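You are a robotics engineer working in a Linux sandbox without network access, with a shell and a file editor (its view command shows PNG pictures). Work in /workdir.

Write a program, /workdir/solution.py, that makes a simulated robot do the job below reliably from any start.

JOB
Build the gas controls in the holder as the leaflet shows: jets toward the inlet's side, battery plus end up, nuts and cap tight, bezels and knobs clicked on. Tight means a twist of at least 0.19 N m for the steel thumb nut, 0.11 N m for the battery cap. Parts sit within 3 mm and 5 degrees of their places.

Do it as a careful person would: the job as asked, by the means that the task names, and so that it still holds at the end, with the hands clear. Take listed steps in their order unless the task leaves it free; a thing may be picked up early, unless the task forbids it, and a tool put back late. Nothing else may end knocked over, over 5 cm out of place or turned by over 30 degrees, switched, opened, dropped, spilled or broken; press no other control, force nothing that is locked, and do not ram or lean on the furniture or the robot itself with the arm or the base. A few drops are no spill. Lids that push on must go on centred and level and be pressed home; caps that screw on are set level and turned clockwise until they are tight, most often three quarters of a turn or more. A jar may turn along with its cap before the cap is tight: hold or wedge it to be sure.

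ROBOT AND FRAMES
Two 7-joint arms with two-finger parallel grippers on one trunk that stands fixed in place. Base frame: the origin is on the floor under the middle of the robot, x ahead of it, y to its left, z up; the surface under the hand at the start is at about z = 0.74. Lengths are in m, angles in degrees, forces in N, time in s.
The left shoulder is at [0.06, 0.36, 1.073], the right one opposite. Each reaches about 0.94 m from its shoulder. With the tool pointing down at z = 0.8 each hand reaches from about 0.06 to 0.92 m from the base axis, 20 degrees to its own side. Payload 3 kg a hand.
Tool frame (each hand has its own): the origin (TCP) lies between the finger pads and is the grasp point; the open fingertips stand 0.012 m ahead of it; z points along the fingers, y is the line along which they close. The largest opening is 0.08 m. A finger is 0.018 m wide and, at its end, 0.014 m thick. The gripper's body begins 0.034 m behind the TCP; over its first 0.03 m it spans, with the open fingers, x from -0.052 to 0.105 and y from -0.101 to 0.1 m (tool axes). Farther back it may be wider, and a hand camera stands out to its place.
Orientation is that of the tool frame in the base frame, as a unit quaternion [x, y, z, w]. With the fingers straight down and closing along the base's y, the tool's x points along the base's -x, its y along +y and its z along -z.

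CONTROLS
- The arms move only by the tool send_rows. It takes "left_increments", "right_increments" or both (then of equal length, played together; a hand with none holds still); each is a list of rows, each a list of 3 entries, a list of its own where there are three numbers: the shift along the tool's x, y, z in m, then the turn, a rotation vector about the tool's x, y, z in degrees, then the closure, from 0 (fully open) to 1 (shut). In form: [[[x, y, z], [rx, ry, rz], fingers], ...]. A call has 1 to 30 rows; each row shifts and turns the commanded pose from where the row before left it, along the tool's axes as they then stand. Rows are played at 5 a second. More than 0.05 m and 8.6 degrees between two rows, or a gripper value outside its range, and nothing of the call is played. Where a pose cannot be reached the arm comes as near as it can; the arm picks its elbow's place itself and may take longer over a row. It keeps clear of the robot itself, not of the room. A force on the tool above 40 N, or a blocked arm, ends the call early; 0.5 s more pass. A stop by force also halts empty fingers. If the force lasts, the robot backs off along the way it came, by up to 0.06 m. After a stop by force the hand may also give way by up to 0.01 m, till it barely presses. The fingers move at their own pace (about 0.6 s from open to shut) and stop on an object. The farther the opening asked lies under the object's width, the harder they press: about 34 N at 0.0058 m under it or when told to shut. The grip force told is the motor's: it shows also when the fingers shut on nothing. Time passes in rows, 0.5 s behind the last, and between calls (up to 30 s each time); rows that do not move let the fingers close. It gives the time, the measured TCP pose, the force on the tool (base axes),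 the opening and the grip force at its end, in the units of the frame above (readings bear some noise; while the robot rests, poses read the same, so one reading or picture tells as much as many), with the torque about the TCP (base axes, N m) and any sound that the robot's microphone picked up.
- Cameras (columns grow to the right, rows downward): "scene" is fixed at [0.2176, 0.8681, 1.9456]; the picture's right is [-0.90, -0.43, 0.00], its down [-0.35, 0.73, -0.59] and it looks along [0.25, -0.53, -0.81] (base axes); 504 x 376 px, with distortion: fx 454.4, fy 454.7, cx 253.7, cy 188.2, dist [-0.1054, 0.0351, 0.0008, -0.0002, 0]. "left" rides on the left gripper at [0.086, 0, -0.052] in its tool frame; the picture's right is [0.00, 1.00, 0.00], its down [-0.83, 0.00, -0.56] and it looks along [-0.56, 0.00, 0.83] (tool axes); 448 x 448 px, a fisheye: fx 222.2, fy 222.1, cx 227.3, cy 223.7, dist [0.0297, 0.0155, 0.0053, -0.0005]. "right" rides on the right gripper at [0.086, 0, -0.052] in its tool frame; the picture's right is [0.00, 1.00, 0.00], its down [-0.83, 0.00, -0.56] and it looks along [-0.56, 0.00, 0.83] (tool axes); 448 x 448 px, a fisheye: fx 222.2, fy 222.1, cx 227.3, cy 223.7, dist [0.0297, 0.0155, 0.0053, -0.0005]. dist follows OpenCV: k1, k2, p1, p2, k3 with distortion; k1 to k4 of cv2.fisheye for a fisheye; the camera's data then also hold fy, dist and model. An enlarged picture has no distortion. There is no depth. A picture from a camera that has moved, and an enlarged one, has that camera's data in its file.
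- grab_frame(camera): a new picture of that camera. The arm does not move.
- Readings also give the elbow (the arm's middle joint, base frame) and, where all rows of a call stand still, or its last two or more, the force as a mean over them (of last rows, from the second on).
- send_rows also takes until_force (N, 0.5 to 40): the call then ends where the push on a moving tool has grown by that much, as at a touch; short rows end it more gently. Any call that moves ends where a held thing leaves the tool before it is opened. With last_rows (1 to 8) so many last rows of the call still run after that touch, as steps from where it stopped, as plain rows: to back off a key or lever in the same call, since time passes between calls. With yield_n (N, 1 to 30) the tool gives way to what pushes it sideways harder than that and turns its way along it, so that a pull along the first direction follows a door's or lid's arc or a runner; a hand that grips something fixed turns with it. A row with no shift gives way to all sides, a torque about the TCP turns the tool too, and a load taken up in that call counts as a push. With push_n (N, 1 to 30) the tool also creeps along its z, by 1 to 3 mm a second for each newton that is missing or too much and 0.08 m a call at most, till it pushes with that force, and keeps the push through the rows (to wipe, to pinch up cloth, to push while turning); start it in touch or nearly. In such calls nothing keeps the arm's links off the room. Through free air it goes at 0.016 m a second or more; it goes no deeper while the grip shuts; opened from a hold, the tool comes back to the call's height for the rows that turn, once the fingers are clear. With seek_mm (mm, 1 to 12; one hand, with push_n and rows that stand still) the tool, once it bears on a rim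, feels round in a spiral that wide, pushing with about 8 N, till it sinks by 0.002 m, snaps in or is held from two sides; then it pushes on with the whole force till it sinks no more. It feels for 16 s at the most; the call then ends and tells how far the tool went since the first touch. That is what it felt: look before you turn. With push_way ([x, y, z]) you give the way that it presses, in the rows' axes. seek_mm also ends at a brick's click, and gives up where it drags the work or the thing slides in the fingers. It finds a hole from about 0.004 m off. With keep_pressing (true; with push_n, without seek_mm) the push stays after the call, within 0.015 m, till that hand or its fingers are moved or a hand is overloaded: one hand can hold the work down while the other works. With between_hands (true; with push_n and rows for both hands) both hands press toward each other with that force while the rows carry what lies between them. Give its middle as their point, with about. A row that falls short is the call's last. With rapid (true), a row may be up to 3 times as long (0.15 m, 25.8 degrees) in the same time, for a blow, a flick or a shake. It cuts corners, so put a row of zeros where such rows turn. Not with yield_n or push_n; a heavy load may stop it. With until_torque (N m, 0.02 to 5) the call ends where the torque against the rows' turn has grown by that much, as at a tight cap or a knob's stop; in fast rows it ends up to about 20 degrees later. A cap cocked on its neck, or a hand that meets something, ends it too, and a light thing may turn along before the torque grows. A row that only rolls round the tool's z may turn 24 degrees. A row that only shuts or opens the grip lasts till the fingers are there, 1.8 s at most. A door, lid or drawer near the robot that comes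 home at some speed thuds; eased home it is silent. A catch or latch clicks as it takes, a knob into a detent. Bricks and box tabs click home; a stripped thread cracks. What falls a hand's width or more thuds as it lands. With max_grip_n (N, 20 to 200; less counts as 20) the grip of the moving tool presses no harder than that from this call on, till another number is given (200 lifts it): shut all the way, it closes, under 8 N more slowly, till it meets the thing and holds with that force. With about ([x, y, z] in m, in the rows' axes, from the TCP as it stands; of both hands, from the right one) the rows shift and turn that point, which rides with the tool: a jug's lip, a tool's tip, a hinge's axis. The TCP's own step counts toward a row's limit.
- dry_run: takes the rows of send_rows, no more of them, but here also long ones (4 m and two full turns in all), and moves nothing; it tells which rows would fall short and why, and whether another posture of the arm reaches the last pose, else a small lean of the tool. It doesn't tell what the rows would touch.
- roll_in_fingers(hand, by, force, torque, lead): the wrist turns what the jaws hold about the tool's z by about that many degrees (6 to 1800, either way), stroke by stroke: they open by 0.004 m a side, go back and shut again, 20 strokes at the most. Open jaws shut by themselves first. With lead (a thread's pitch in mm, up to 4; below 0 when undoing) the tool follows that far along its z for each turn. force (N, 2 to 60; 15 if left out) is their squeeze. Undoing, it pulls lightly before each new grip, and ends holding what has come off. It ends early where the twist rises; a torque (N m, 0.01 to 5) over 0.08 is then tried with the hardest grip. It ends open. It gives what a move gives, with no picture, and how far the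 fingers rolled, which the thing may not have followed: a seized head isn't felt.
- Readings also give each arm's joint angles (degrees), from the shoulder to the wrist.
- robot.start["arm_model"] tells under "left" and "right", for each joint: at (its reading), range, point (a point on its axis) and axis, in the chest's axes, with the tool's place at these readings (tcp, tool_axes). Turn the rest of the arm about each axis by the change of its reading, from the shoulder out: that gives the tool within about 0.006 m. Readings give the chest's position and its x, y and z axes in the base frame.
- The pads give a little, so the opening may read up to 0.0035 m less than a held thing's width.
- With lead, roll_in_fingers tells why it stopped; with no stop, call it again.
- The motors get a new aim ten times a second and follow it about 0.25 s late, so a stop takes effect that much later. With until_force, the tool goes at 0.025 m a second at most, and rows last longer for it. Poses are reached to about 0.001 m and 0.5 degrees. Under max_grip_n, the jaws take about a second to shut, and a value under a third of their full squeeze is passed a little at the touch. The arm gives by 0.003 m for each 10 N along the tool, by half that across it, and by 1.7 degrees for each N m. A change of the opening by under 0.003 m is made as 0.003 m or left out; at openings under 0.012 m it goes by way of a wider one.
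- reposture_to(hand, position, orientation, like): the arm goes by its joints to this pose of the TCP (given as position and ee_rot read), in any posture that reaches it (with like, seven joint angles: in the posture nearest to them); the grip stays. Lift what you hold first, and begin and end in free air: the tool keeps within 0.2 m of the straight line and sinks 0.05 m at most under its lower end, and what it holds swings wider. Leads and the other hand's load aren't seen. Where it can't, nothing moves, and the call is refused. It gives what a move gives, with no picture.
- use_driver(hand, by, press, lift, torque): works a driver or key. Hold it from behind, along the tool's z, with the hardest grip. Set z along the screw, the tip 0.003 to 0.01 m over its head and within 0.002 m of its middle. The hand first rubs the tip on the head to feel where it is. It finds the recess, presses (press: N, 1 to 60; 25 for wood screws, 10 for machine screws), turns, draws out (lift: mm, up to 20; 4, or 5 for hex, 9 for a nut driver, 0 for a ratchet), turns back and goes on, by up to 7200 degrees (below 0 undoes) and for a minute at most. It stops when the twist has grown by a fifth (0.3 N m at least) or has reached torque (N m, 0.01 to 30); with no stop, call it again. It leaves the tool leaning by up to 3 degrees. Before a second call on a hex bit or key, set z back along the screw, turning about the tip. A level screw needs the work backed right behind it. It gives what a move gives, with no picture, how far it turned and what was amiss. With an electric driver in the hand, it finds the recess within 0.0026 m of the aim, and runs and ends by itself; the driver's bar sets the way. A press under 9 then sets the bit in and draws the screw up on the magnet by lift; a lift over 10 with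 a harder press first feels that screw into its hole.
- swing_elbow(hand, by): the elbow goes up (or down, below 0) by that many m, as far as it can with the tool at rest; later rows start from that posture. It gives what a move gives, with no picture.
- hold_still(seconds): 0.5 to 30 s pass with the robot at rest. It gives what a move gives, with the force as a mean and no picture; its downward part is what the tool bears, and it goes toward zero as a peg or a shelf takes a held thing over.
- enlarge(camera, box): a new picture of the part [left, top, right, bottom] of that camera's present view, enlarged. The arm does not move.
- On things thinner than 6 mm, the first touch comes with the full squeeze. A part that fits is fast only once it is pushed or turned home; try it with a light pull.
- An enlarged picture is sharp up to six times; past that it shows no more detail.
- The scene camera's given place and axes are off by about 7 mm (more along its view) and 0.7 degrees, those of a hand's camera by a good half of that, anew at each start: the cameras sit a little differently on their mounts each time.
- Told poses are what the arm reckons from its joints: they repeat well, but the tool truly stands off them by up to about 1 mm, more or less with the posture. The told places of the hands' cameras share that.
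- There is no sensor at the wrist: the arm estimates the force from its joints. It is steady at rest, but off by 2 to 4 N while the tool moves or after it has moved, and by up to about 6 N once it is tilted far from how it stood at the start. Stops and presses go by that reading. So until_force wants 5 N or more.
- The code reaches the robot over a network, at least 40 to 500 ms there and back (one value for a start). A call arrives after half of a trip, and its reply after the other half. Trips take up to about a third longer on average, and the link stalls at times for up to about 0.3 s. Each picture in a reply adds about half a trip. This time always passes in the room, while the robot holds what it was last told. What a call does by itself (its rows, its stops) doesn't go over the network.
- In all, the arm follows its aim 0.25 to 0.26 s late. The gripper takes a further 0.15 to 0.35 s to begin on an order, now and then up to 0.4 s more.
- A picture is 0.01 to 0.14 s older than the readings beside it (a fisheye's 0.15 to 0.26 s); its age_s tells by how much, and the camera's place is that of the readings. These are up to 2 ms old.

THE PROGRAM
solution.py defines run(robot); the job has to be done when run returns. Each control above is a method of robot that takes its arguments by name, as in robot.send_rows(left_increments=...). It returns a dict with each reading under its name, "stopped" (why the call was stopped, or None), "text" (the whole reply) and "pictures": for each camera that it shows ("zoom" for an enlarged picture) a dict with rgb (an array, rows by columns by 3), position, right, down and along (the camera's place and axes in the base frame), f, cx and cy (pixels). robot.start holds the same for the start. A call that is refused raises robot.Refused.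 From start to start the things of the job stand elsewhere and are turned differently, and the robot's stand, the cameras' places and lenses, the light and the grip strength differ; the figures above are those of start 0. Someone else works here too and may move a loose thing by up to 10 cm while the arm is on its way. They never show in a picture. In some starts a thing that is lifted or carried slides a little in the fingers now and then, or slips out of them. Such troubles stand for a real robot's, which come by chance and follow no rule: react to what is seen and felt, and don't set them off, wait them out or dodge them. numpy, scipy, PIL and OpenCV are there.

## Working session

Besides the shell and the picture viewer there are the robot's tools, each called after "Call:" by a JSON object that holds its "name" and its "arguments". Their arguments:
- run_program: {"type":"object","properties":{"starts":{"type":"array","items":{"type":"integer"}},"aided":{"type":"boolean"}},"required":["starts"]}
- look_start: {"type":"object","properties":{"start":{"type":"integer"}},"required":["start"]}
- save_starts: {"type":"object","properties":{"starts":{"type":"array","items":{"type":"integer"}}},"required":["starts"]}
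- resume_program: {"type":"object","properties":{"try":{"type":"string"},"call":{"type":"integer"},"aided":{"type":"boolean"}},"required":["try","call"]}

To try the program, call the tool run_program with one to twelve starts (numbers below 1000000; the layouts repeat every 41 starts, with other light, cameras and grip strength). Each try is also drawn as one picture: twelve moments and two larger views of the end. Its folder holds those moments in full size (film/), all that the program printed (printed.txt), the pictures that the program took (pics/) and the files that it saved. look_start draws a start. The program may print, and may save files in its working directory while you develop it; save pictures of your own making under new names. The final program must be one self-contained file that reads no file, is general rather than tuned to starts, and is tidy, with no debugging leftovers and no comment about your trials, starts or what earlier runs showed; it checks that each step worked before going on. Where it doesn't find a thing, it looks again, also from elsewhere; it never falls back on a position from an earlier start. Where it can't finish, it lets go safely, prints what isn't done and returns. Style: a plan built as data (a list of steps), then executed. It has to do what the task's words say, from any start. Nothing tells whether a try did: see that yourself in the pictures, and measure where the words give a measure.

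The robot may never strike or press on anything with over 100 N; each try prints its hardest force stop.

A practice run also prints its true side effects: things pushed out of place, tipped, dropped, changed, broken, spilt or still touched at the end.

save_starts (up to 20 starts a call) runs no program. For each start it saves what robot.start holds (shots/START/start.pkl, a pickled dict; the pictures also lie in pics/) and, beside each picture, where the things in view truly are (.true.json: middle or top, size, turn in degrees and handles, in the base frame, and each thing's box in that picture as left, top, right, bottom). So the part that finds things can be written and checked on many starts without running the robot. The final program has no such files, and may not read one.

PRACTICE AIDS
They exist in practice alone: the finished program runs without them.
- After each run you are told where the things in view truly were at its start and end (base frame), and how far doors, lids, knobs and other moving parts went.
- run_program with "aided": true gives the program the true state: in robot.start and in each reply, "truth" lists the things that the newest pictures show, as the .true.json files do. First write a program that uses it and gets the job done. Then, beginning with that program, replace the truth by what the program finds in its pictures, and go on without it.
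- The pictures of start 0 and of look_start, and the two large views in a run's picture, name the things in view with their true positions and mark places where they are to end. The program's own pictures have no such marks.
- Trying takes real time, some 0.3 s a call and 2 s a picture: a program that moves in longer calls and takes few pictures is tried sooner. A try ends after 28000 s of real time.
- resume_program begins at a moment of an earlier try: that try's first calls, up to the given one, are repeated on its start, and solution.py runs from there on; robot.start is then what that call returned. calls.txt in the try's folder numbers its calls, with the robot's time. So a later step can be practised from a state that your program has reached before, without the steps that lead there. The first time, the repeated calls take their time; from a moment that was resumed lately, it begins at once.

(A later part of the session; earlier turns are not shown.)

```bash
cd /workdir && ls && wc -l src/*.py dev/*.py && cat mkgo build
```

```text
__pycache__
build
dev
dv.py
mkgo
mm.py
mont.py
ms.py
om.py
pics
py
runs
shots
solution.py
src
start0
stats.py
truth.py
v
   213 src/10_geometry.py
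   194 src/20_models.py
   208 src/30_vision.py
   168 src/35_search.py
   196 src/40_arm.py
   299 src/50_planning.py
   144 src/60_bench.py
   119 src/70_skills.py
   192 src/80_build.py
     2 dev/_cfg.py
    11 dev/c1.py
    28 dev/c2.py
    16 dev/c3.py
    20 dev/c4.py
    15 dev/c5.py
    64 dev/cad.py
    34 dev/cal0.py
    17 dev/e1.py
    37 dev/e2.py
    33 dev/e3.py
    33 dev/e4.py
    31 dev/e5.py
    15 dev/fake.py
    10 dev/g1.py
    16 dev/g2.py
    10 dev/g3.py
     9 dev/g4.py
    14 dev/g5.py
    17 dev/go.py
     8 dev/lg.py
    49 dev/lib0.py
    16 dev/m1.py
     4 dev/mk.py
    43 dev/par.py
    50 dev/rec.py
     8 dev/s1.py
    12 dev/t1.py
    31 dev/t2.py
    31 dev/t3.py
    25 dev/t4.py
    11 dev/t5.py
    13 dev/t6.py
    51 dev/trace.py
    22 dev/x1.py
    10 dev/x2.py
    18 dev/x3.py
    38 dev/xlib.py
  2605 total
#!/bin/bash
# mkgo [RESUME tuple] [UPTO] [MORE]
cd /workdir; echo -e "\nRESUME = ${1:-None}; UPTO = ${2:-99}; MORE = ${3:-0}" > dev/_cfg.py; ./build dev/rec.py dev/trace.py dev/_cfg.py dev/go.py
#!/bin/bash
cd /workdir; cat src/*.py "$@" > solution.py; python3 -m py_compile solution.py && wc -l solution.py
```

```bash
cd /workdir && cat src/00*.py src/10_geometry.py src/20_models.py
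```

```text
from dataclasses import dataclass
from functools import cached_property
from itertools import product

import cv2
import numpy as np
from numpy.lib.stride_tricks import sliding_window_view
from scipy import ndimage
from scipy.spatial import ConvexHull
from scipy.spatial.transform import Rotation

MM = 0.001
UP = np.array([0.0, 0.0, 1.0])
TABLE = 0.74
HANDS = ("left", "right")
EVERY_WAY, ON_LEVEL, SHIFTS = (0, 1, 2, 3, 4, 5), (0, 1, 5), (0, 1, 2)


# ---------------------------------------------------------------- poses (4 x 4 matrices)

def pose(position=(0, 0, 0), rotation=None):
    t = np.eye(4)
    t[:3, 3] = position
    if rotation is not None:
        t[:3, :3] = rotation
    return t


def shift(x=0.0, y=0.0, z=0.0):
    return pose((x, y, z))


def turn(axis, degrees):
    """A turn about "x", "y", "z" or a unit vector."""
    axis = np.eye(3)["xyz".index(axis)] if isinstance(axis, str) else np.asarray(axis, float)
    return pose(rotation=cv2.Rodrigues(axis * np.radians(degrees))[0])


def inverse(t):
    return pose(-t[:3, :3].T @ t[:3, 3], t[:3, :3].T)


def apply(t, points):
    return np.asarray(points, float) @ t[:3, :3].T + t[:3, 3]


def unit(v):
    v = np.asarray(v, float)
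    return v / np.maximum(np.linalg.norm(v, axis=-1, keepdims=True), 1e-12)


def rotation_vector(matrix):
    return Rotation.from_matrix(matrix[:3, :3]).as_rotvec()


def angle_between(a, b):
    return float(np.degrees(np.arccos(np.clip(unit(a) @ unit(b), -1, 1))))


def swing(a, b):
    """The least turn that takes direction a to direction b."""
    axis = np.cross(a, b)
    if np.linalg.norm(axis) < 1e-9:
        axis = np.cross(a, (0.6, 0.8, 0.1))
    return turn(unit(axis), angle_between(a, b))


def about(point, rotation):
    return pose(point) @ rotation @ pose(-np.asarray(point))


def heading(v):
    return float(np.degrees(np.arctan2(v[1], v[0])))


def wrap(degrees):
    return (degrees + 180.0) % 360.0 - 180.0


def distance(a, b):
    return float(np.linalg.norm(a[:3, 3] - b[:3, 3]))


# ---------------------------------------------------------------- shapes

class Shape:
    """Convex solids that hide and collide, and the edges that a camera sees. Sizes are given in mm."""

    def __init__(self, paint, spacing=1.0, grain=2.5):
        self.colour, self.spacing, self.grain = paint, spacing, grain
        self.solids, self.cones, self.paints = [], [], []
        self.points, self.tangents, self.skin, self.dabs, self.facing = np.zeros((5, 0, 3))

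    def paint(self, colour):
        self.colour = colour
        return self

    def solid(self, corners):
        """Add a convex solid, with points all over its skin, and dabs of its paint well inside its faces."""
        hull = ConvexHull(np.asarray(corners, float) * MM)
        corners, faces, grain = hull.points[hull.vertices], hull.points[hull.simplices], self.grain * MM
        self.solids.append((corners, np.unique(hull.equations.round(6), axis=0)))
        skin = [corners]
        for a, b, c in faces:
            n = int(np.ceil(np.linalg.norm([a - b, b - c, c - a], axis=1).max() / grain))
            i, j = np.triu_indices(n + 1)
            skin.append(a + np.outer(j / n, b - a) + np.outer(i / n, c - b))
        skin = np.vstack(skin)
        self.skin = np.vstack([self.skin, skin[np.unique(np.floor(skin / grain), axis=0, return_index=True)[1]]])
        areas = np.cumsum(np.linalg.norm(np.cross(faces[:, 1] - faces[:, 0], faces[:, 2] - faces[:, 0]), axis=1))
        count = int(np.clip(hull.area / grain ** 2 / 2, 8, 150))
        chosen = np.searchsorted(areas, (np.arange(count) + 0.5) / count * areas[-1])
        shares = np.random.default_rng(0).dirichlet((3, 3, 3), count)
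        self.dabs = np.vstack([self.dabs, (shares[..., None] * faces[chosen]).sum(1)])
        self.facing = np.vstack([self.facing, hull.equations[chosen, :3]])
        self.paints += [self.colour] * count
        return self

    def edge(self, points, tangents):
        self.points = np.vstack([self.points, points * MM])
        self.tangents = np.vstack([self.tangents, unit(tangents)])
        return self

    def line(self, *corners):
        for a, b in zip(np.array(corners[:-1], float), np.array(corners[1:], float)):
            n = max(1, round(np.linalg.norm(b - a) / self.spacing))
            self.edge(a + np.outer((np.arange(n) + 0.5) / n, b - a), np.tile(b - a, (n, 1)))
        return self

    def ring(self, radius, z, frame=np.eye(4), arc=(0, 360)):
        n = max(16, round(np.radians(arc[1] - arc[0]) * radius / self.spacing))
        a = np.radians(arc[0] + (np.arange(n) + 0.5) / n * (arc[1] - arc[0]))
        points = np.c_[radius * np.cos(a), radius * np.sin(a), np.full(n, z)]
        return self.edge(apply(frame, points), np.c_[-np.sin(a), np.cos(a), 0 * a] @ frame[:3, :3].T)

    def prism(self, outline, axis, low, high, edges=True):
        """A convex outline drawn out along axis 0, 1 or 2."""
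        ends = [np.insert(np.array(outline, float), axis, level, axis=1) for level in (low, high)]
        if edges:
            for end in ends:
                self.line(*end, end[0])
            for a, b in zip(*ends):
                self.line(a, b)
        return self.solid(np.vstack(ends))

    def box(self, x, y, z, edges=True):
        return self.prism([(x[0], y[0]), (x[1], y[0]), (x[1], y[1]), (x[0], y[1])], 2, *z, edges)

    def lathe(self, profile, frame=np.eye(4), rings=None):
        """A convex solid of revolution from (radius, z) pairs; rings lists the pairs that show as edges."""
        a = np.radians(np.arange(0, 360, 18))
        self.solid(apply(frame, [(r * c, r * s, z) for r, z in profile for c, s in zip(np.cos(a), np.sin(a))]))
        for i in range(len(profile)) if rings is None else rings:
            self.ring(*profile[i], frame)
        return self.flanks(profile, frame)

    def flanks(self, profile, frame=np.eye(4), arc=180):
        """A surface of revolution whose outline shows; it runs arc degrees to each side of the x axis."""
        for (r0, z0), (r1, z1) in zip(profile, profile[1:]):
            n = int(abs(z1 - z0) / self.spacing)
            for k in (np.arange(n) + 0.5) / max(n, 1):
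                centre = apply(frame, (0, 0, z0 + k * (z1 - z0))) * MM
                radius, slope = (r0 + k * (r1 - r0)) * MM, (r1 - r0) / (z1 - z0)
                self.cones.append([*centre, *frame[:3, 2], radius, slope, np.cos(np.radians(arc))])
        return self

    def done(self):
        most = max(len(planes) for _, planes in self.solids)
        self.planes = np.array([np.vstack([p] + [p[:1]] * (most - len(p))) for _, p in self.solids])
        self.corners = np.vstack([corners for corners, _ in self.solids])
        self.cones = np.array(self.cones).reshape(-1, 9)
        self.paints = np.array(self.paints)
        self.low, self.high = self.corners.min(0), self.corners.max(0)
        self.middle = (self.low + self.high) / 2
        self.radius = np.linalg.norm(self.corners - self.middle, axis=1).max()
        return self

    def depth(self, points):
        """About how far each point lies outside the shape (below zero inside)."""
        return (self.planes[..., :3] @ points.T + self.planes[..., 3:]).max(1).min(0)

    def hides(self, points, eye, margin=-0.15 * MM):
        """Which points can't be seen from eye, if the shape is larger by margin."""
        ahead = points - eye
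        along = np.clip(ahead @ (self.middle - eye) / (ahead ** 2).sum(1), 0, 1)
        if np.linalg.norm(eye + along[:, None] * ahead - self.middle, axis=1).min(initial=9) > self.radius + margin:
            return np.zeros(len(points), bool)
        start = (self.planes[..., :3] @ points.T + self.planes[..., 3:] - margin).astype(np.float32)
        end = (self.planes[..., :3] @ eye + self.planes[..., 3] - margin).astype(np.float32)[..., None]
        with np.errstate(divide="ignore", invalid="ignore"):
            crossing = start / (start - end)
        enter = np.where(start > 0, np.where(end > 0, 2, crossing), 0).max(1)
        leave = np.where(end > 0, np.where(start > 0, -1, crossing), 1).min(1)
        return (enter < leave).any(0)

    def edges_from(self, eye, every=1):
        """The points and tangents of the edges and outlines that are seen from eye."""
        points, tangents = [self.points[::every]], [self.tangents[::every]]
        if len(self.cones):
            cones = self.cones[::every]
            centre, axis, radius, slope = cones[:, :3], cones[:, 3:6], cones[:, 6:7], cones[:, 7:8]
            height = ((eye - centre) * axis).sum(1, keepdims=True)
            out = eye - centre - height * axis
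            cos = (radius + slope * height) / np.maximum(np.linalg.norm(out, axis=1, keepdims=True), 1e-9)
            sin = np.sqrt(1 - np.clip(cos, -1, 1) ** 2)
            for side in (-1, 1):
                spoke = cos * unit(out) + side * sin * np.cross(axis, unit(out))
                seen = (np.abs(cos[:, 0]) < 0.98) & (spoke[:, 0] >= cones[:, 8])
                points.append((centre + radius * spoke)[seen])
                tangents.append(unit(axis + slope * spoke)[seen])
        points, tangents = np.vstack(points), np.vstack(tangents)
        seen = ~self.hides(points, eye) & (np.abs((tangents * unit(eye - points)).sum(1)) < 0.97)
        return points[seen], tangents[seen]


# ---------------------------------------------------------------- the parts, each standing as it is built in
# x runs along the holder away from the inlet's end, y points to the inlet's side.

STUDS = (-160, 160)
PORTS = (-105, -25, 55)
TUBE = 114
SEAT = 166


def holder_shape():
    shape = Shape("wood", 1.5, 6).box((-205, 205), (-35, 35), (0, 12), False)
    shape.line((205, 35, 12), (205, -35, 12), (-205, -35, 12), (-205, 35, 12), (205, 35, 12))
    shape.box((-162, -115), (23, 33), (11, 12), False).paint("blue")
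    for end in (-1, 1):
        shape.box((end * 148.2, end * 184), (-18, 18), (12, 27.4))
        wall = [(172.6, 27.4), (184, 27.4), (184, 42.5), (175.6, 42.5), (172.6, 38)]
        shape.prism([(end * x, z) for x, z in wall], 1, -18, 18)
        for side in (-1, 1):
            wall = [(10.4, 27.4), (18, 27.4), (18, 42.5), (13.4, 42.5), (10.4, 38)]
            shape.prism([(side * y, z) for y, z in wall], 0, end * 148.2, end * 172.6)
            shape.ring(3.5, 13.4, shift(end * 195, side * 24))
    return shape.done()


def board_shape(length, width, pegs=()):
    x, y = length / 2, width / 2
    shape = Shape("wood", 3, 12).box((-x, x), (-y, y), (0, 14), False)
    shape.line((x, y, 14), (x, -y, 14), (-x, -y, 14), (-x, y, 14), (x, y, 14))
    for peg in pegs:
        shape.lathe([(2.5, 14), (2.5, 28)], shift(*peg), rings=())
    return shape.done()


def leaflet_shape():
    shape = Shape("white", 3, 20).prism([(0, 0), (135, 265), (270, 0)], 0, -210, 210, False)
    return shape.line((-210, 45, 88), (-210, 0, 0), (210, 0, 0), (210, 45, 88)).done()


def manifold_shape():
    shape = Shape("dark", 1.5, 4).box((-172, 172), (-10, 10), (0, 20)).paint("steel")
    for x in STUDS:
        shape.lathe([(3, 20), (3, 55.5), (2.9, 67), (2, 68)], shift(x), rings=(0, 1, 3))
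    for x in PORTS:
        shape.ring(4.4, 20, shift(x))
    inlet = shift(-136, 0, 10) @ turn("x", -90)
    shape.paint("brass").lathe([(7.6, 10), (7.6, 18)], inlet)
    return shape.lathe([(5.7, 18), (5.7, 32.5), (4.2, 34)], inlet, rings=(0, 2)).done()


def strip_shape():
    shape = Shape("steel", 1.5, 5).box((-178, 178), (-29, 29), (18.6, 20.6), False)
    shape.line((178, 29, 20.6), (178, -29, 20.6), (-178, -29, 20.6), (-178, 29, 20.6), (178, 29, 20.6))
    for y in (-29, 29):
        shape.box((-178, 178), (y, y * 27 / 29), (0, 18.6), False)
        shape.line((178, y, 20.6), (178, y, 0), (-178, y, 0), (-178, y, 20.6))
    for x, radius in [(x, 3.8) for x in STUDS] + [(x, 13) for x in PORTS]:
        shape.ring(radius, 20.6, shift(x))
    return shape.paint("black").lathe([(11, 20.6), (11, 44.6)], shift(TUBE)).ring(7.5, 44.6, shift(TUBE)).done()


def valve_shape():
    shape = Shape("brass").box((-11.7, 11.7), (-14.3, 14.3), (0.4, 19.6))
    for side in (-1, 1):
        cheek = [(10.45, 0), (14.6, 0), (14.6, -14), (12.4, -14), (10.45, -11.4)]
        shape.prism([(side * y, z) for y, z in cheek], 0, -12, 12)
    jet = shift(0, 0, 9) @ turn("x", -90)
    shape.lathe([(3.85, 14.6), (3.85, 30.7)], jet).lathe([(4.5, 30.7), (4.5, 36.5), (2.8, 38.5)], jet, rings=(0, 2))
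    shape.lathe([(2.9, -10), (3.9, -9), (3.9, 0)], rings=(0, 2))
    round_side = [(4 * np.cos(a), 4 * np.sin(a)) for a in np.radians(np.linspace(-128.7, 128.7, 13))]
    shape.prism(round_side, 2, 27.7, 62.5, False).flanks([(4, 28), (4, 62)], arc=128)
    shape.ring(3, 63, arc=(-120, 120)).line((-1.5, -2.6, 63), (-1.5, 2.6, 63))
    shape.line((-2.5, -3.1, 28), (-2.5, -3.1, 62), (-2.5, 3.1, 62), (-2.5, 3.1, 28))
    return shape.paint("steel").lathe([(9.4, 20), (9.4, 27.7)]).done()


def spacer_shape():
    return Shape("white").lathe([(7.5, 0), (7.5, 36)]).ring(4.5, 36).ring(4.5, 0).done()


def nut_shape():
    shape = Shape("steel").lathe([(11.6, 4), (12.1, 4.6), (12.1, 14.4), (11.6, 15)], rings=(0, 3))
    return shape.lathe([(7.6, 0), (7.6, 4)]).ring(3.3, 15).ring(3.8, 0).done()


def battery_shape():
    shape = Shape("teal").lathe([(7.1, 0), (7.1, 37)]).paint("copper").lathe([(7.1, 37), (7.1, 48.3)], rings=(1,))
    return shape.paint("steel").lathe([(2.6, 48.3), (2.6, 50.4)], rings=(1,)).done()


def cap_shape():
    shape = Shape("black").lathe([(14.8, 0), (14.8, 22), (13.8, 23.2)]).ring(11.5, 0)
    return shape.paint("red").lathe([(9, 23.2), (9, 24.8), (7.5, 26)], rings=(0,)).done()


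def bezel_shape():
    shape = Shape("black").lathe([(24.3, 6), (24.3, 10), (21.4, 14)], rings=(0, 2))
    return shape.lathe([(12.7, 0), (12.7, 6)], rings=(0,)).ring(8.9, 14).ring(8.9, 0).done()


def with_pointer(shape):
    """The knob's rib and the white line on its top."""
    shape.box((-19.2, -17), (-1.4, 1.4), (7, 22), False)
    shape.line((-19.2, 1.4, 7), (-19.2, 1.4, 22), (-19.2, -1.4, 22), (-19.2, -1.4, 7))
    return shape.line(*[(x, y, 26.5) for x, y in ((-15, 1.4), (-3, 1.4), (-3, -1.4), (-15, -1.4))])


def knob_shape():
    shape = Shape("steel").lathe([(20.1, 0.4), (20.1, 2.9), (18.3, 5.4)], rings=(0,)).ring(5.2, 0.4)
    with_pointer(shape.lathe([(18.3, 5.4), (17.4, 23), (16.4, 24.6)], rings=()))
    return shape.paint("black").lathe([(15.9, 24.7), (15, 26)]).done()


POINTER = with_pointer(Shape("steel")).done()


@dataclass(frozen=True)
class Grip:
    """The jaws close on the point (x, z in mm), across the part's y axis turned by one of the turns (None: by any)."""
    x: float
    z: float
    width: float
    turns: tuple = None
    cost: float = 0.0


@dataclass(frozen=True, eq=False)
class Kind:
    name: str
    shape: Shape
    count: int = 1
    grips: tuple = ()
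    keyed: bool = True


ACROSS, ALONG = (0, 180), (90, 270)
HOLDER = Kind("holder", holder_shape())
PEG_BOARD = Kind("board with pegs", board_shape(200, 190, [(x, 57) for x in (-75, -25, 25, 75)]))
PLAIN_BOARD = Kind("plain board", board_shape(230, 210))
LEAFLET = Kind("leaflet", leaflet_shape())
MANIFOLD = Kind("manifold", manifold_shape(), 1, tuple(Grip(x, 11, 20, ACROSS, abs(x) / 20) for x in range(-60, 61, 15)))
STRIP = Kind("strip", strip_shape(), 1, (Grip(0, 11, 58, ACROSS), Grip(TUBE, 34, 22, ALONG, 3)))
VALVE = Kind("valve", valve_shape(), 3, (Grip(0.75, 42, 6.5, ALONG), Grip(0, 42, 8, ACROSS, 1), Grip(0.75, 52, 6.5, ALONG, 2),
                                         Grip(0, 52, 8, ACROSS, 3)))
SPACER = Kind("spacer", spacer_shape(), 2, (Grip(0, 25, 15), Grip(0, 31, 15, None, 1)), keyed=False)
NUT = Kind("nut", nut_shape(), 2, (Grip(0, 9.5, 24.5),), keyed=False)
BATTERY = Kind("battery", battery_shape(), 1, (Grip(0, 42, 14.2), Grip(0, 35, 14.2, None, 1)), keyed=False)
CAP = Kind("cap", cap_shape(), 1, (Grip(0, 12, 30),), keyed=False)
BEZEL = Kind("bezel", bezel_shape(), 3, (Grip(0, 8.5, 48.6),), keyed=False)
KNOB = Kind("knob", knob_shape(), 3, (Grip(0, 15, 36.6),))
SMALL_PARTS = (VALVE, SPACER, NUT, BATTERY, CAP, BEZEL, KNOB)


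@dataclass(eq=False)
class Thing:
    kind: Kind
    at: np.ndarray
    loose: bool = True

    @property
    def shape(self):
        return self.kind.shape

    @property
    def middle(self):
        return apply(self.at, self.shape.middle)

    @property
    def corners(self):
        return apply(self.at, self.shape.corners)

    @property
    def skin(self):
        return apply(self.at, self.shape.skin)

    @property
    def tilt(self):
        return angle_between(self.at[:3, 2], UP)


# ---------------------------------------------------------------- the gripper, in the tool's frame

FINGER = Shape("black", grain=3).box((-9, 9), (0, 14.5), (-9, 12), False).prism(
    [(8, -9), (16, -9), (27, -26), (27, -37), (8, -37)], 0, -10.5, 10.5, False).done()
PALM = Shape("white", grain=7).prism(
    [(-22, -32), (22, -32), (27, -42), (34, -100), (-34, -100), (-27, -42)], 1, -105, 105, False).done()
WRIST = Shape("black", grain=6).box((-54, -26), (-17, 17), (-87, -41), False).box((66, 109), (-17, 17), (-87, -42), False)
WRIST.lathe([(48, -100), (85, -125), (85, -150)], rings=()).done()


def gripper(at, opening):
    """The pieces of a gripper that its camera sees, as (shape, pose) pairs."""
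    return [(PALM, at)] + [(FINGER, at @ turn("z", side) @ shift(0, opening / 2)) for side in (0, 180)]cat: 'src/00*.py': No such file or directory
```

```bash
cd /workdir && cat src/30_vision.py src/35_search.py
```

```text
# ---------------------------------------------------------------- pictures, and shapes fitted to their edges

# Ranges of brightness and of warmth, both against the table's grey.
PAINTS = {"black": ((0, 0.68), (-0.2, 0.3)), "dark": ((0, 0.95), (-0.2, 0.2)), "steel": ((0.45, 9), (-0.2, 0.42)),
          "white": ((0.85, 9), (-0.15, 0.2)), "wood": ((0.5, 9), (0.11, 0.45)), "brass": ((0, 9), (0.27, 1)),
          "copper": ((0, 9), (0.12, 1)), "red": ((0, 9), (0.35, 1)), "teal": ((0, 9), (-1, -0.06)),
          "blue": ((0.15, 9), (-1, -0.25))}
WIDTHS = (8, 5, 3, 2, 1.2, 0.7, 0.4, 0.25)


def sample(image, uv):
    """The image at the pixels uv (..., 2)."""
    flat = np.asarray(uv, np.float32).reshape(-1, 2)
    count = len(flat)
    grid = np.resize(flat, (count // 1024 + 1, 1024, 2)) if count else np.zeros((1, 1, 2), np.float32)
    out = cv2.remap(image, grid, None, cv2.INTER_LINEAR, borderMode=cv2.BORDER_REPLICATE)
    return out.reshape(-1, *image.shape[2:])[:count].reshape(*np.shape(uv)[:-1], *image.shape[2:])


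class View:
    """An enlarged picture with its camera's pose, the table's colour in it, and the (shape, pose) pairs that block it."""

    def __init__(self, picture, mount=np.eye(4), grey=(110, 110, 110), blockers=()):
        self.rgb = picture["rgb"]
        axes = Rotation.from_matrix(np.array([picture[k] for k in ("right", "down", "along")]).T).as_matrix()
        self.told = pose(picture["position"], axes)
        self.camera = self.told @ mount
        self.f, self.centre = picture["f"], np.array([picture["cx"], picture["cy"]])
        self.grey, self.blockers = np.array(grey), list(blockers)
        self.smooth = cv2.GaussianBlur(self.rgb.astype(np.float32), (0, 0), 1.0)
        self.dx = cv2.Scharr(self.smooth, -1, 1, 0, scale=1 / 32)
        self.dy = cv2.Scharr(self.smooth, -1, 0, 1, scale=1 / 32)
        self.noise = float(np.median(np.linalg.norm(self.dx[::3, ::3], axis=2)))

    @property
    def eye(self):
        return self.camera[:3, 3]

    @property
    def tool(self):
        return self.told @ inverse(CAMERA)

    @property
    def scale(self):
        """About how many pixels a metre on the table takes."""
        return self.f / (self.eye[2] - TABLE)

    def project(self, points):
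        local = (np.asarray(points) - self.eye) @ self.camera[:3, :3]
        return local[..., :2] / np.maximum(local[..., 2:], 1e-3) * self.f + self.centre

    def rays(self, uv):
        flat = (np.asarray(uv, float) - self.centre) / self.f
        return unit(np.concatenate([flat, np.ones_like(flat[..., :1])], -1) @ self.camera[:3, :3].T)

    def on_level(self, uv, z):
        rays = self.rays(uv)
        return self.eye + rays * (z - self.eye[2]) / rays[..., 2:]

    def shows(self, points, blockers=()):
        """Which points lie in the picture, and behind none of its own blockers and none of the things given."""
        uv = self.project(points)
        seen = ((uv > 3) & (uv < np.array(self.rgb.shape[1::-1]) - 4)).all(-1)
        for shape, at, margin in [(*b, 0.7 * MM) for b in self.blockers] + [(t.shape, t.at, -0.5 * MM) for t in blockers]:
            if seen.any():
                back = inverse(at)
                seen[seen] = ~shape.hides(apply(back, points[seen]), apply(back, self.eye), margin)
        return seen

    def has_paint(self, uv, paint):
        colour = sample(self.smooth, uv) / self.grey
        warmth = (colour[..., 0] - colour[..., 2]) / (colour[..., 0] + colour[..., 2] + 0.05)
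        (dim, bright), (cold, warm) = PAINTS[paint]
        return (colour.mean(-1) > dim) & (colour.mean(-1) < bright) & (warmth > cold) & (warmth < warm)

    @cached_property
    def edges(self):
        """The picture's edge pixels, their tangents, and their steepness."""
        xx, xy, yy = (self.dx ** 2).sum(2), (self.dx * self.dy).sum(2), (self.dy ** 2).sum(2)
        steepness = np.sqrt((xx + yy) / 2 + np.hypot((xx - yy) / 2, xy))
        v, u = np.nonzero(steepness > 1.5 * self.noise + 0.7)
        angle = np.arctan2(2 * xy[v, u], xx[v, u] - yy[v, u]) / 2
        uv, normal, here = np.c_[u, v], np.c_[np.cos(angle), np.sin(angle)], steepness[v, u]
        peak = (here > sample(steepness, uv + normal)) & (here >= sample(steepness, uv - normal))
        return uv[peak], normal[peak] @ [[0, 1], [-1, 0]], here[peak] - 1.5 * self.noise

    def outline(self, shape, at, every=1, blockers=()):
        """The shape's visible edge points and their tangents, in the base frame."""
        points, tangents = shape.edges_from(apply(inverse(at), self.eye), every)
        points, tangents = apply(at, points), tangents @ at[:3, :3].T
        seen = self.shows(points, blockers)
        return points[seen], tangents[seen]

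    def normals(self, points, tangents):
        """Pixels, edge normals in the picture, and the pixels along them that a shift of one metre gives."""
        local = (points - self.eye) @ self.camera[:3, :3]
        uv = local[:, :2] / local[:, 2:] * self.f + self.centre
        along = unit(self.project(points + 1e-4 * tangents) - uv)
        normal = np.c_[-along[:, 1], along[:, 0]]
        slope = np.c_[normal, -(normal * local[:, :2]).sum(1) / local[:, 2]] * self.f / local[:, 2:]
        return uv, normal, slope @ self.camera[:3, :3].T

    def nearest_edges(self, uv, normal, sigma):
        """How far along its normal each point is from an edge of the picture, and the trust in that."""
        steps = np.arange(-np.ceil(2.5 * sigma) - 1, np.ceil(2.5 * sigma) + 2)
        line = uv[:, None] + steps[:, None] * normal[:, None]
        dx, dy = sample(self.dx, line), sample(self.dy, line)
        nx, ny = normal[:, :1, None].astype(np.float32), normal[:, 1:, None].astype(np.float32)
        across = np.sqrt(((dx * nx + dy * ny) ** 2).sum(2))
        aslant = ((dy * nx - dx * ny) ** 2).sum(2)[:, 1:-1]
        before, here, after = across[:, :-2], across[:, 1:-1], across[:, 2:]
        peak = (here > before) & (here >= after)
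        where = steps[1:-1] + np.where(peak, (after - before) / (2 * (2 * here - before - after) + 1e-6), 0)
        clear = np.maximum(here - 1.5 * self.noise, 0)
        weight = peak * clear / (clear + 2.0) * (here ** 2 / (here ** 2 + aslant + 1e-6)) ** 4
        weight = weight * np.exp(-0.5 * (where / sigma) ** 2)
        total = weight.sum(1)
        return (weight * where).sum(1) / (total + 1e-9), np.minimum(total, weight.max(1) * 1.5)

    def misfit(self, points, tangents, width):
        """For edge points: the way in which the picture can move each, how far it would (m), and the trust in that."""
        uv, normal, slope = self.normals(points, tangents)
        scale = np.median(np.linalg.norm(slope, axis=1))
        offset, weight = self.nearest_edges(uv, normal, max(width * MM * scale, 1.0))
        return slope / scale, offset / scale, weight


def nudge(step):
    """A small shift and turn, given as six numbers."""
    return pose(step[:3], cv2.Rodrigues(np.array(step[3:], float))[0])


def fit(shape, at, views, widths, free=EVERY_WAY, blockers=(), axes=np.eye(3), every=1):
    """Move a shape till its edges lie on those of the pictures; widths tells how far to look (mm), stage by stage.

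    free lists the shifts (0 to 2) and turns (3 to 5) that may change, along the given axes.
    Gives the pose, and the share of the edges that were found.
    """
    free, support = list(free), 0.0
    damping = np.array([1.0] * 3 + [min(shape.radius, 0.015) ** 2] * 3)[free] * 0.002
    for width in widths:
        back = inverse(at)
        outlines = [(view, *view.outline(shape, at, every * (1 + (width > 1)), blockers)) for view in views]
        outlines = [(view, apply(back, p), t @ back[:3, :3].T) for view, p, t in outlines if len(p)]
        if not outlines:
            return at, 0.0
        for _ in range(3):
            centre = apply(at, shape.middle)
            points = [apply(at, p) for _, p, _ in outlines]
            misfits = [view.misfit(p, t @ at[:3, :3].T, width) for p, (view, _, t) in zip(points, outlines)]
            ways, offsets, weights = map(np.concatenate, zip(*misfits))
            rows = np.c_[ways @ axes, np.cross(np.vstack(points) - centre, ways) @ axes][:, free]
            step = np.zeros(6)
            step[free] = np.linalg.solve(rows.T * weights @ rows + np.diag(damping * (weights.sum() + 1)),
                                         rows.T * weights @ offsets)
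            at = about(centre, nudge([*axes @ step[:3], *axes @ step[3:]])) @ at
            support = float(weights.mean())
    return at, support


def refit(shape, at, views, free=EVERY_WAY, blockers=(), axes=np.eye(3), widest=3):
    """Fit a shape that is about in place to close pictures: the best of fits that look ever farther for its edges."""
    fits = []
    for widths in (WIDTHS[first:] for first, width in enumerate(WIDTHS[:-1]) if width <= widest):
        shifted, _ = fit(shape, at, views, widths[:2], [way for way in free if way in SHIFTS], blockers, axes)
        fits.append(fit(shape, shifted, views, widths[len(widths) > 3:], free, blockers, axes))
    return max(fits, key=lambda found: found[1])


def fit_mount(shape, at, views):
    """How a camera sits on its mount, from pictures of a level, fixed shape. Gives that, the pose and the support."""
    mount, support = np.eye(4), 0.0
    for width in np.repeat((4, 3, 2, 1.5, 1, 0.7, 0.5, 0.35, 0.25), 3):
        rows, offsets, weights = [], [], []
        for view in views:
            view.camera = view.told @ mount
            points, tangents = view.outline(shape, at)
            if len(points):
                ways, offset, weight = view.misfit(points, tangents, width)
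                axes = view.camera[:3, :3]
                rows.append(np.c_[ways, np.cross(points - at[:3, 3], ways)[:, 2],
                                  -ways @ axes, -np.cross(points - view.eye, ways) @ axes])
                offsets.append(offset)
                weights.append(weight)
        if not rows:
            break
        rows, offsets, weights = np.vstack(rows), np.concatenate(offsets), np.concatenate(weights)
        damping = np.diag([1, 1, 1, 0.01, 1, 1, 1, 0.04, 0.04, 0.04])
        step = np.linalg.solve(rows.T * weights @ rows + damping, rows.T * weights @ offsets)
        at = about(at[:3, 3], nudge([*step[:3], 0, 0, step[3]])) @ at
        mount, support = mount @ nudge(step[4:]), float(weights.mean())
    return mount, at, support


def likeness(shape, at, views, blockers=()):
    """How well the pictures' colours agree with the shape's paints, from 0 to 1."""
    agree = {}
    for view in views:
        eye = apply(inverse(at), view.eye)
        seen = ((unit(eye - shape.dabs) * shape.facing).sum(1) > 0.3) & ~shape.hides(shape.dabs, eye)
        seen[seen] = view.shows(apply(at, shape.dabs[seen]), blockers)
        for paint in np.unique(shape.paints[seen]):
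            uv = view.project(apply(at, shape.dabs[seen & (shape.paints == paint)]))
            agree.setdefault(paint, []).extend(view.has_paint(uv, paint))
    weights = [min(len(dabs), 25) for dabs in agree.values()]
    return float(np.average([np.mean(dabs) for dabs in agree.values()], weights=weights)) if agree else 0.0


# ---------------------------------------------------------------- finding things whose pose isn't known

DIRECTIONS = 8


def edge_cells(points, tangents, centre, cell):
    """The direction, row and column of level edges in a grid whose cell (0, 0) lies at centre."""
    direction = np.round(np.arctan2(tangents[:, 1], tangents[:, 0]) / np.pi * DIRECTIONS).astype(int) % DIRECTIONS
    return direction, *np.round((points[:, :2] - centre[:2]) / cell).astype(int).T


def fresh_edges(view, things):
    """The view's edges that belong to none of the things."""
    known = np.zeros(view.rgb.shape[:2], np.uint8)
    for shape, at in [(thing.shape, thing.at) for thing in things] + view.blockers:
        for corners, _ in shape.solids:
            if (apply(inverse(view.camera) @ at, corners)[:, 2] > 0.005).all():
                hull = cv2.convexHull(np.clip(view.project(apply(at, corners)), -9999, 9999).astype(np.int32))
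                is_board = shape.paints[0] == "wood" and np.ptp(corners[:, 0]) > 0.15
                cv2.drawContours(known, [hull], 0, 1, 1 if is_board else -1)
        u, v = view.project(view.outline(shape, at)[0]).astype(int).T
        known[v, u] = 1
    uv, tangents, steepness = view.edges
    away = cv2.distanceTransform(1 - known, cv2.DIST_L2, 3)[uv[:, 1], uv[:, 0]] > 2 + 1.5 * MM * view.scale
    return uv[away], tangents[away], steepness[away]


def edge_grid(views, things, centre, cell, half):
    """For each direction, how near the cells of a level grid round centre are to such a fresh edge."""
    grid = np.zeros((DIRECTIONS, 2 * half + 1, 2 * half + 1), np.float32)
    for view in views:
        uv, tangents, steepness = fresh_edges(view, things)
        points = view.on_level(uv, centre[2])
        direction, i, j = edge_cells(points, view.on_level(uv + tangents, centre[2]) - points, centre, cell)
        inside = (np.abs(i) <= half) & (np.abs(j) <= half)
        np.maximum.at(grid, (direction[inside], i[inside] + half, j[inside] + half), (steepness / (steepness + 3))[inside])
    grid = np.maximum(grid, 0.7 * np.maximum(np.roll(grid, 1, 0), np.roll(grid, -1, 0)))
    grid = np.maximum(grid, 0.8 * ndimage.maximum_filter(grid, (1, 3, 3)))
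    return grid - ndimage.gaussian_filter(grid.mean(0), 2)


def correlate(grid, cells, reach):
    """How well edge cells lie on the grid's edges, summed, for each shift by up to reach cells."""
    direction, i, j = cells
    windows = sliding_window_view(grid, (2 * reach + 1, 2 * reach + 1), axis=(1, 2))
    half = windows.shape[1] // 2
    inside = (np.abs(i) <= half) & (np.abs(j) <= half)
    return windows[direction[inside], i[inside] + half, j[inside] + half].sum(0)


@dataclass
class Match:
    thing: Thing
    support: float = 0.0
    likeness: float = 0.0
    length: float = 0.0

    @property
    def good(self):
        return self.support > 0.36 and self.likeness > 0.55

    @property
    def score(self):
        return (self.support - 0.2) * self.likeness * self.length ** 0.25


def judge(kind, at, views, blockers, widths, free=EVERY_WAY):
    """Fit a kind from a guess, and tell how well it explains the pictures."""
    at, support = fit(kind.shape, at, views, widths, free, blockers, every=2)
    if kind is KNOB:
        spins = [at @ turn("z", spin) for spin in range(0, 360, 8)]
        at = max(spins, key=lambda spun: found_length(POINTER, spun, views, 0.6, [Thing(kind, spun), *blockers]))
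        at, support = fit(kind.shape, at, views, (0.8, widths[-1]), free, blockers, every=2)
    length = kind.shape.spacing * sum(len(view.outline(kind.shape, at, 1, blockers)[0]) for view in views)
    return Match(Thing(kind, at), support, likeness(kind.shape, at, views, blockers), length)


def found_length(shape, at, views, width, blockers):
    outlines = [(view, *view.outline(shape, at, 1, blockers)) for view in views]
    return sum((view.misfit(p, t, width)[2] - 0.2).sum() for view, p, t in outlines if len(p))


def find_flat(kind, level, guess, reach, turns, views, blockers):
    """Look for a large thing on the table by the edges of its face at level, near a guess and turned from it."""
    shape, cell = kind.shape, 3 * MM
    face = np.flatnonzero(np.abs(shape.points[:, 2] - level) < 2 * MM)
    face = face[::max(1, len(face) // 120)]
    centre, reach = guess[:3, 3] + level * UP, int(reach / cell)
    grid = edge_grid(views, blockers, centre, cell, reach + int(np.linalg.norm(shape.points[face], axis=1).max() / cell) + 2)
    guesses = []
    for at in [guess @ turn("z", by) for by in turns]:
        scores = correlate(grid, edge_cells(apply(at, shape.points[face]), shape.tangents[face] @ at[:3, :3].T, centre, cell), reach)
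        for i, j in peaks(scores, 3, 4):
            guesses.append((scores[i, j], shift((i - reach) * cell, (j - reach) * cell) @ at))
    guesses = [at for _, at in sorted(guesses, key=lambda g: -g[0])[:40]]
    guesses = sorted(guesses, key=lambda at: -likeness(shape, at, views))[:3] + guesses[:3]
    return max((judge(kind, at, views, blockers, (4, 2, 1), ON_LEVEL) for at in guesses), key=lambda match: match.score)


def peaks(scores, count, apart):
    """The places of the highest scores that lie apart."""
    scores, places = scores.copy(), []
    for _ in range(count):
        i, j = np.unravel_index(scores.argmax(), scores.shape)
        places.append((i, j))
        scores[max(i - apart, 0):i + apart + 1, max(j - apart, 0):j + apart + 1] = -np.inf
    return places


def attitudes(kind):
    """The ways in which a small part may be lying."""
    if kind is VALVE:
        rests = [np.eye(4), turn("y", 90), turn("y", -90), turn("x", 90), turn("x", -41)]
        return [turn("z", spin) @ rest for rest in rests for spin in range(0, 360, 15)]
    tilts = np.arange(0, 91 if kind is SPACER else 181, 22.5)
    return [turn("z", spin) @ turn("y", tilt) for tilt in tilts
            for spin in np.linspace(0, 360, max(1, round(16 * np.sin(np.radians(tilt)))), endpoint=False)]


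def identify(spot, kinds, views, things):
    """Which of the kinds lies at a spot that the first view shows, and how. Gives the best match."""
    cell, reach = 1.3 * MM, 24
    things = [t for t in things if t.shape.depth(apply(inverse(t.at), spot[None]))[0] < 0.09]
    grids = [edge_grid([view], things, spot, cell, reach + 60) for view in views]
    column = spot + np.outer(np.arange(0, 0.12, 3 * MM), UP)
    top = max([np.flatnonzero(t.shape.depth(apply(inverse(t.at), column)) < 0.02).max(initial=0) for t in things], default=0)
    rises = np.arange(0, max(top, 1) * 3 * MM + MM, 3 * MM)
    slants = [(view.eye - spot)[:2] / (view.eye - spot)[2] for view in views]
    matches = []
    for kind in kinds:
        guesses = []
        for attitude in attitudes(kind):
            at = pose(spot - apply(attitude, kind.shape.middle)) @ attitude
            at[2, 3] += TABLE - apply(at, kind.shape.corners)[:, 2].min()
            scores, count = 0.0, 1
            for view, grid, slant in zip(views, grids, slants):
                points, tangents = kind.shape.edges_from(apply(inverse(at), view.eye), 3)
                level = view.on_level(view.project(apply(at, points)), spot[2])
                onward = view.on_level(view.project(apply(at, points + 0.1 * MM * tangents)), spot[2])
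                seen = correlate(grid, edge_cells(level, onward - level, spot, cell), reach)
                scores = scores + np.array([np.roll(seen, np.round(rise * (slant - slants[0]) / cell).astype(int), (0, 1))
                                            for rise in rises])
                count += len(points)
            k, i, j = np.unravel_index(scores.argmax(), scores.shape)
            by = (np.array([i, j]) - reach) * cell + rises[k] * slants[0]
            guesses.append((scores.max() / count, shift(*by, rises[k]) @ at))
        guesses = [at for _, at in sorted(guesses, key=lambda g: -g[0])[:12]]
        rough = [at for at in guesses if likeness(kind.shape, at, views, things) > 0.45][:5]
        rough = sorted((fit(kind.shape, at, views, (2, 1.2, 0.6), blockers=things, every=2) for at in rough), key=lambda f: -f[1])
        matches += [judge(kind, at, views, things, (0.6, 0.35)) for at, _ in rough[:2]]
    return max(matches, key=lambda match: match.score, default=None)


def unexplained(view, things, holder, least):
    """The spots on the holder's table where the view has fresh edges that run in all directions."""
    uv, tangents, steepness = fresh_edges(view, things)
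    contrast = (steepness / (sample(view.smooth, uv).mean(1) + 30)) ** 2
    x, y, _ = apply(inverse(holder), view.on_level(uv, TABLE + 0.012)).T
    weights = contrast / (contrast + 0.04 ** 2) * ((np.abs(x) < 0.585) & (y > -0.32) & (y < 0.42)) * view.scale * MM
    spread = np.zeros(view.rgb.shape, np.float32)
    spread[uv[:, 1], uv[:, 0]] = weights[:, None] * tangents[:, (0, 0, 1)] * tangents[:, (0, 1, 1)]
    xx, xy, yy = cv2.split(cv2.GaussianBlur(spread, (0, 0), 0.015 * view.scale, borderType=cv2.BORDER_CONSTANT))
    density = (xx + yy) / 2 - np.hypot((xx - yy) / 2, xy)
    density[density < ndimage.maximum_filter(density, 5)] = 0
    places = [(u, v) for v, u in peaks(density, 12, int(0.02 * view.scale)) if density[v, u] > least]
    return [view.on_level(place, TABLE + 0.012) for place in places]
```

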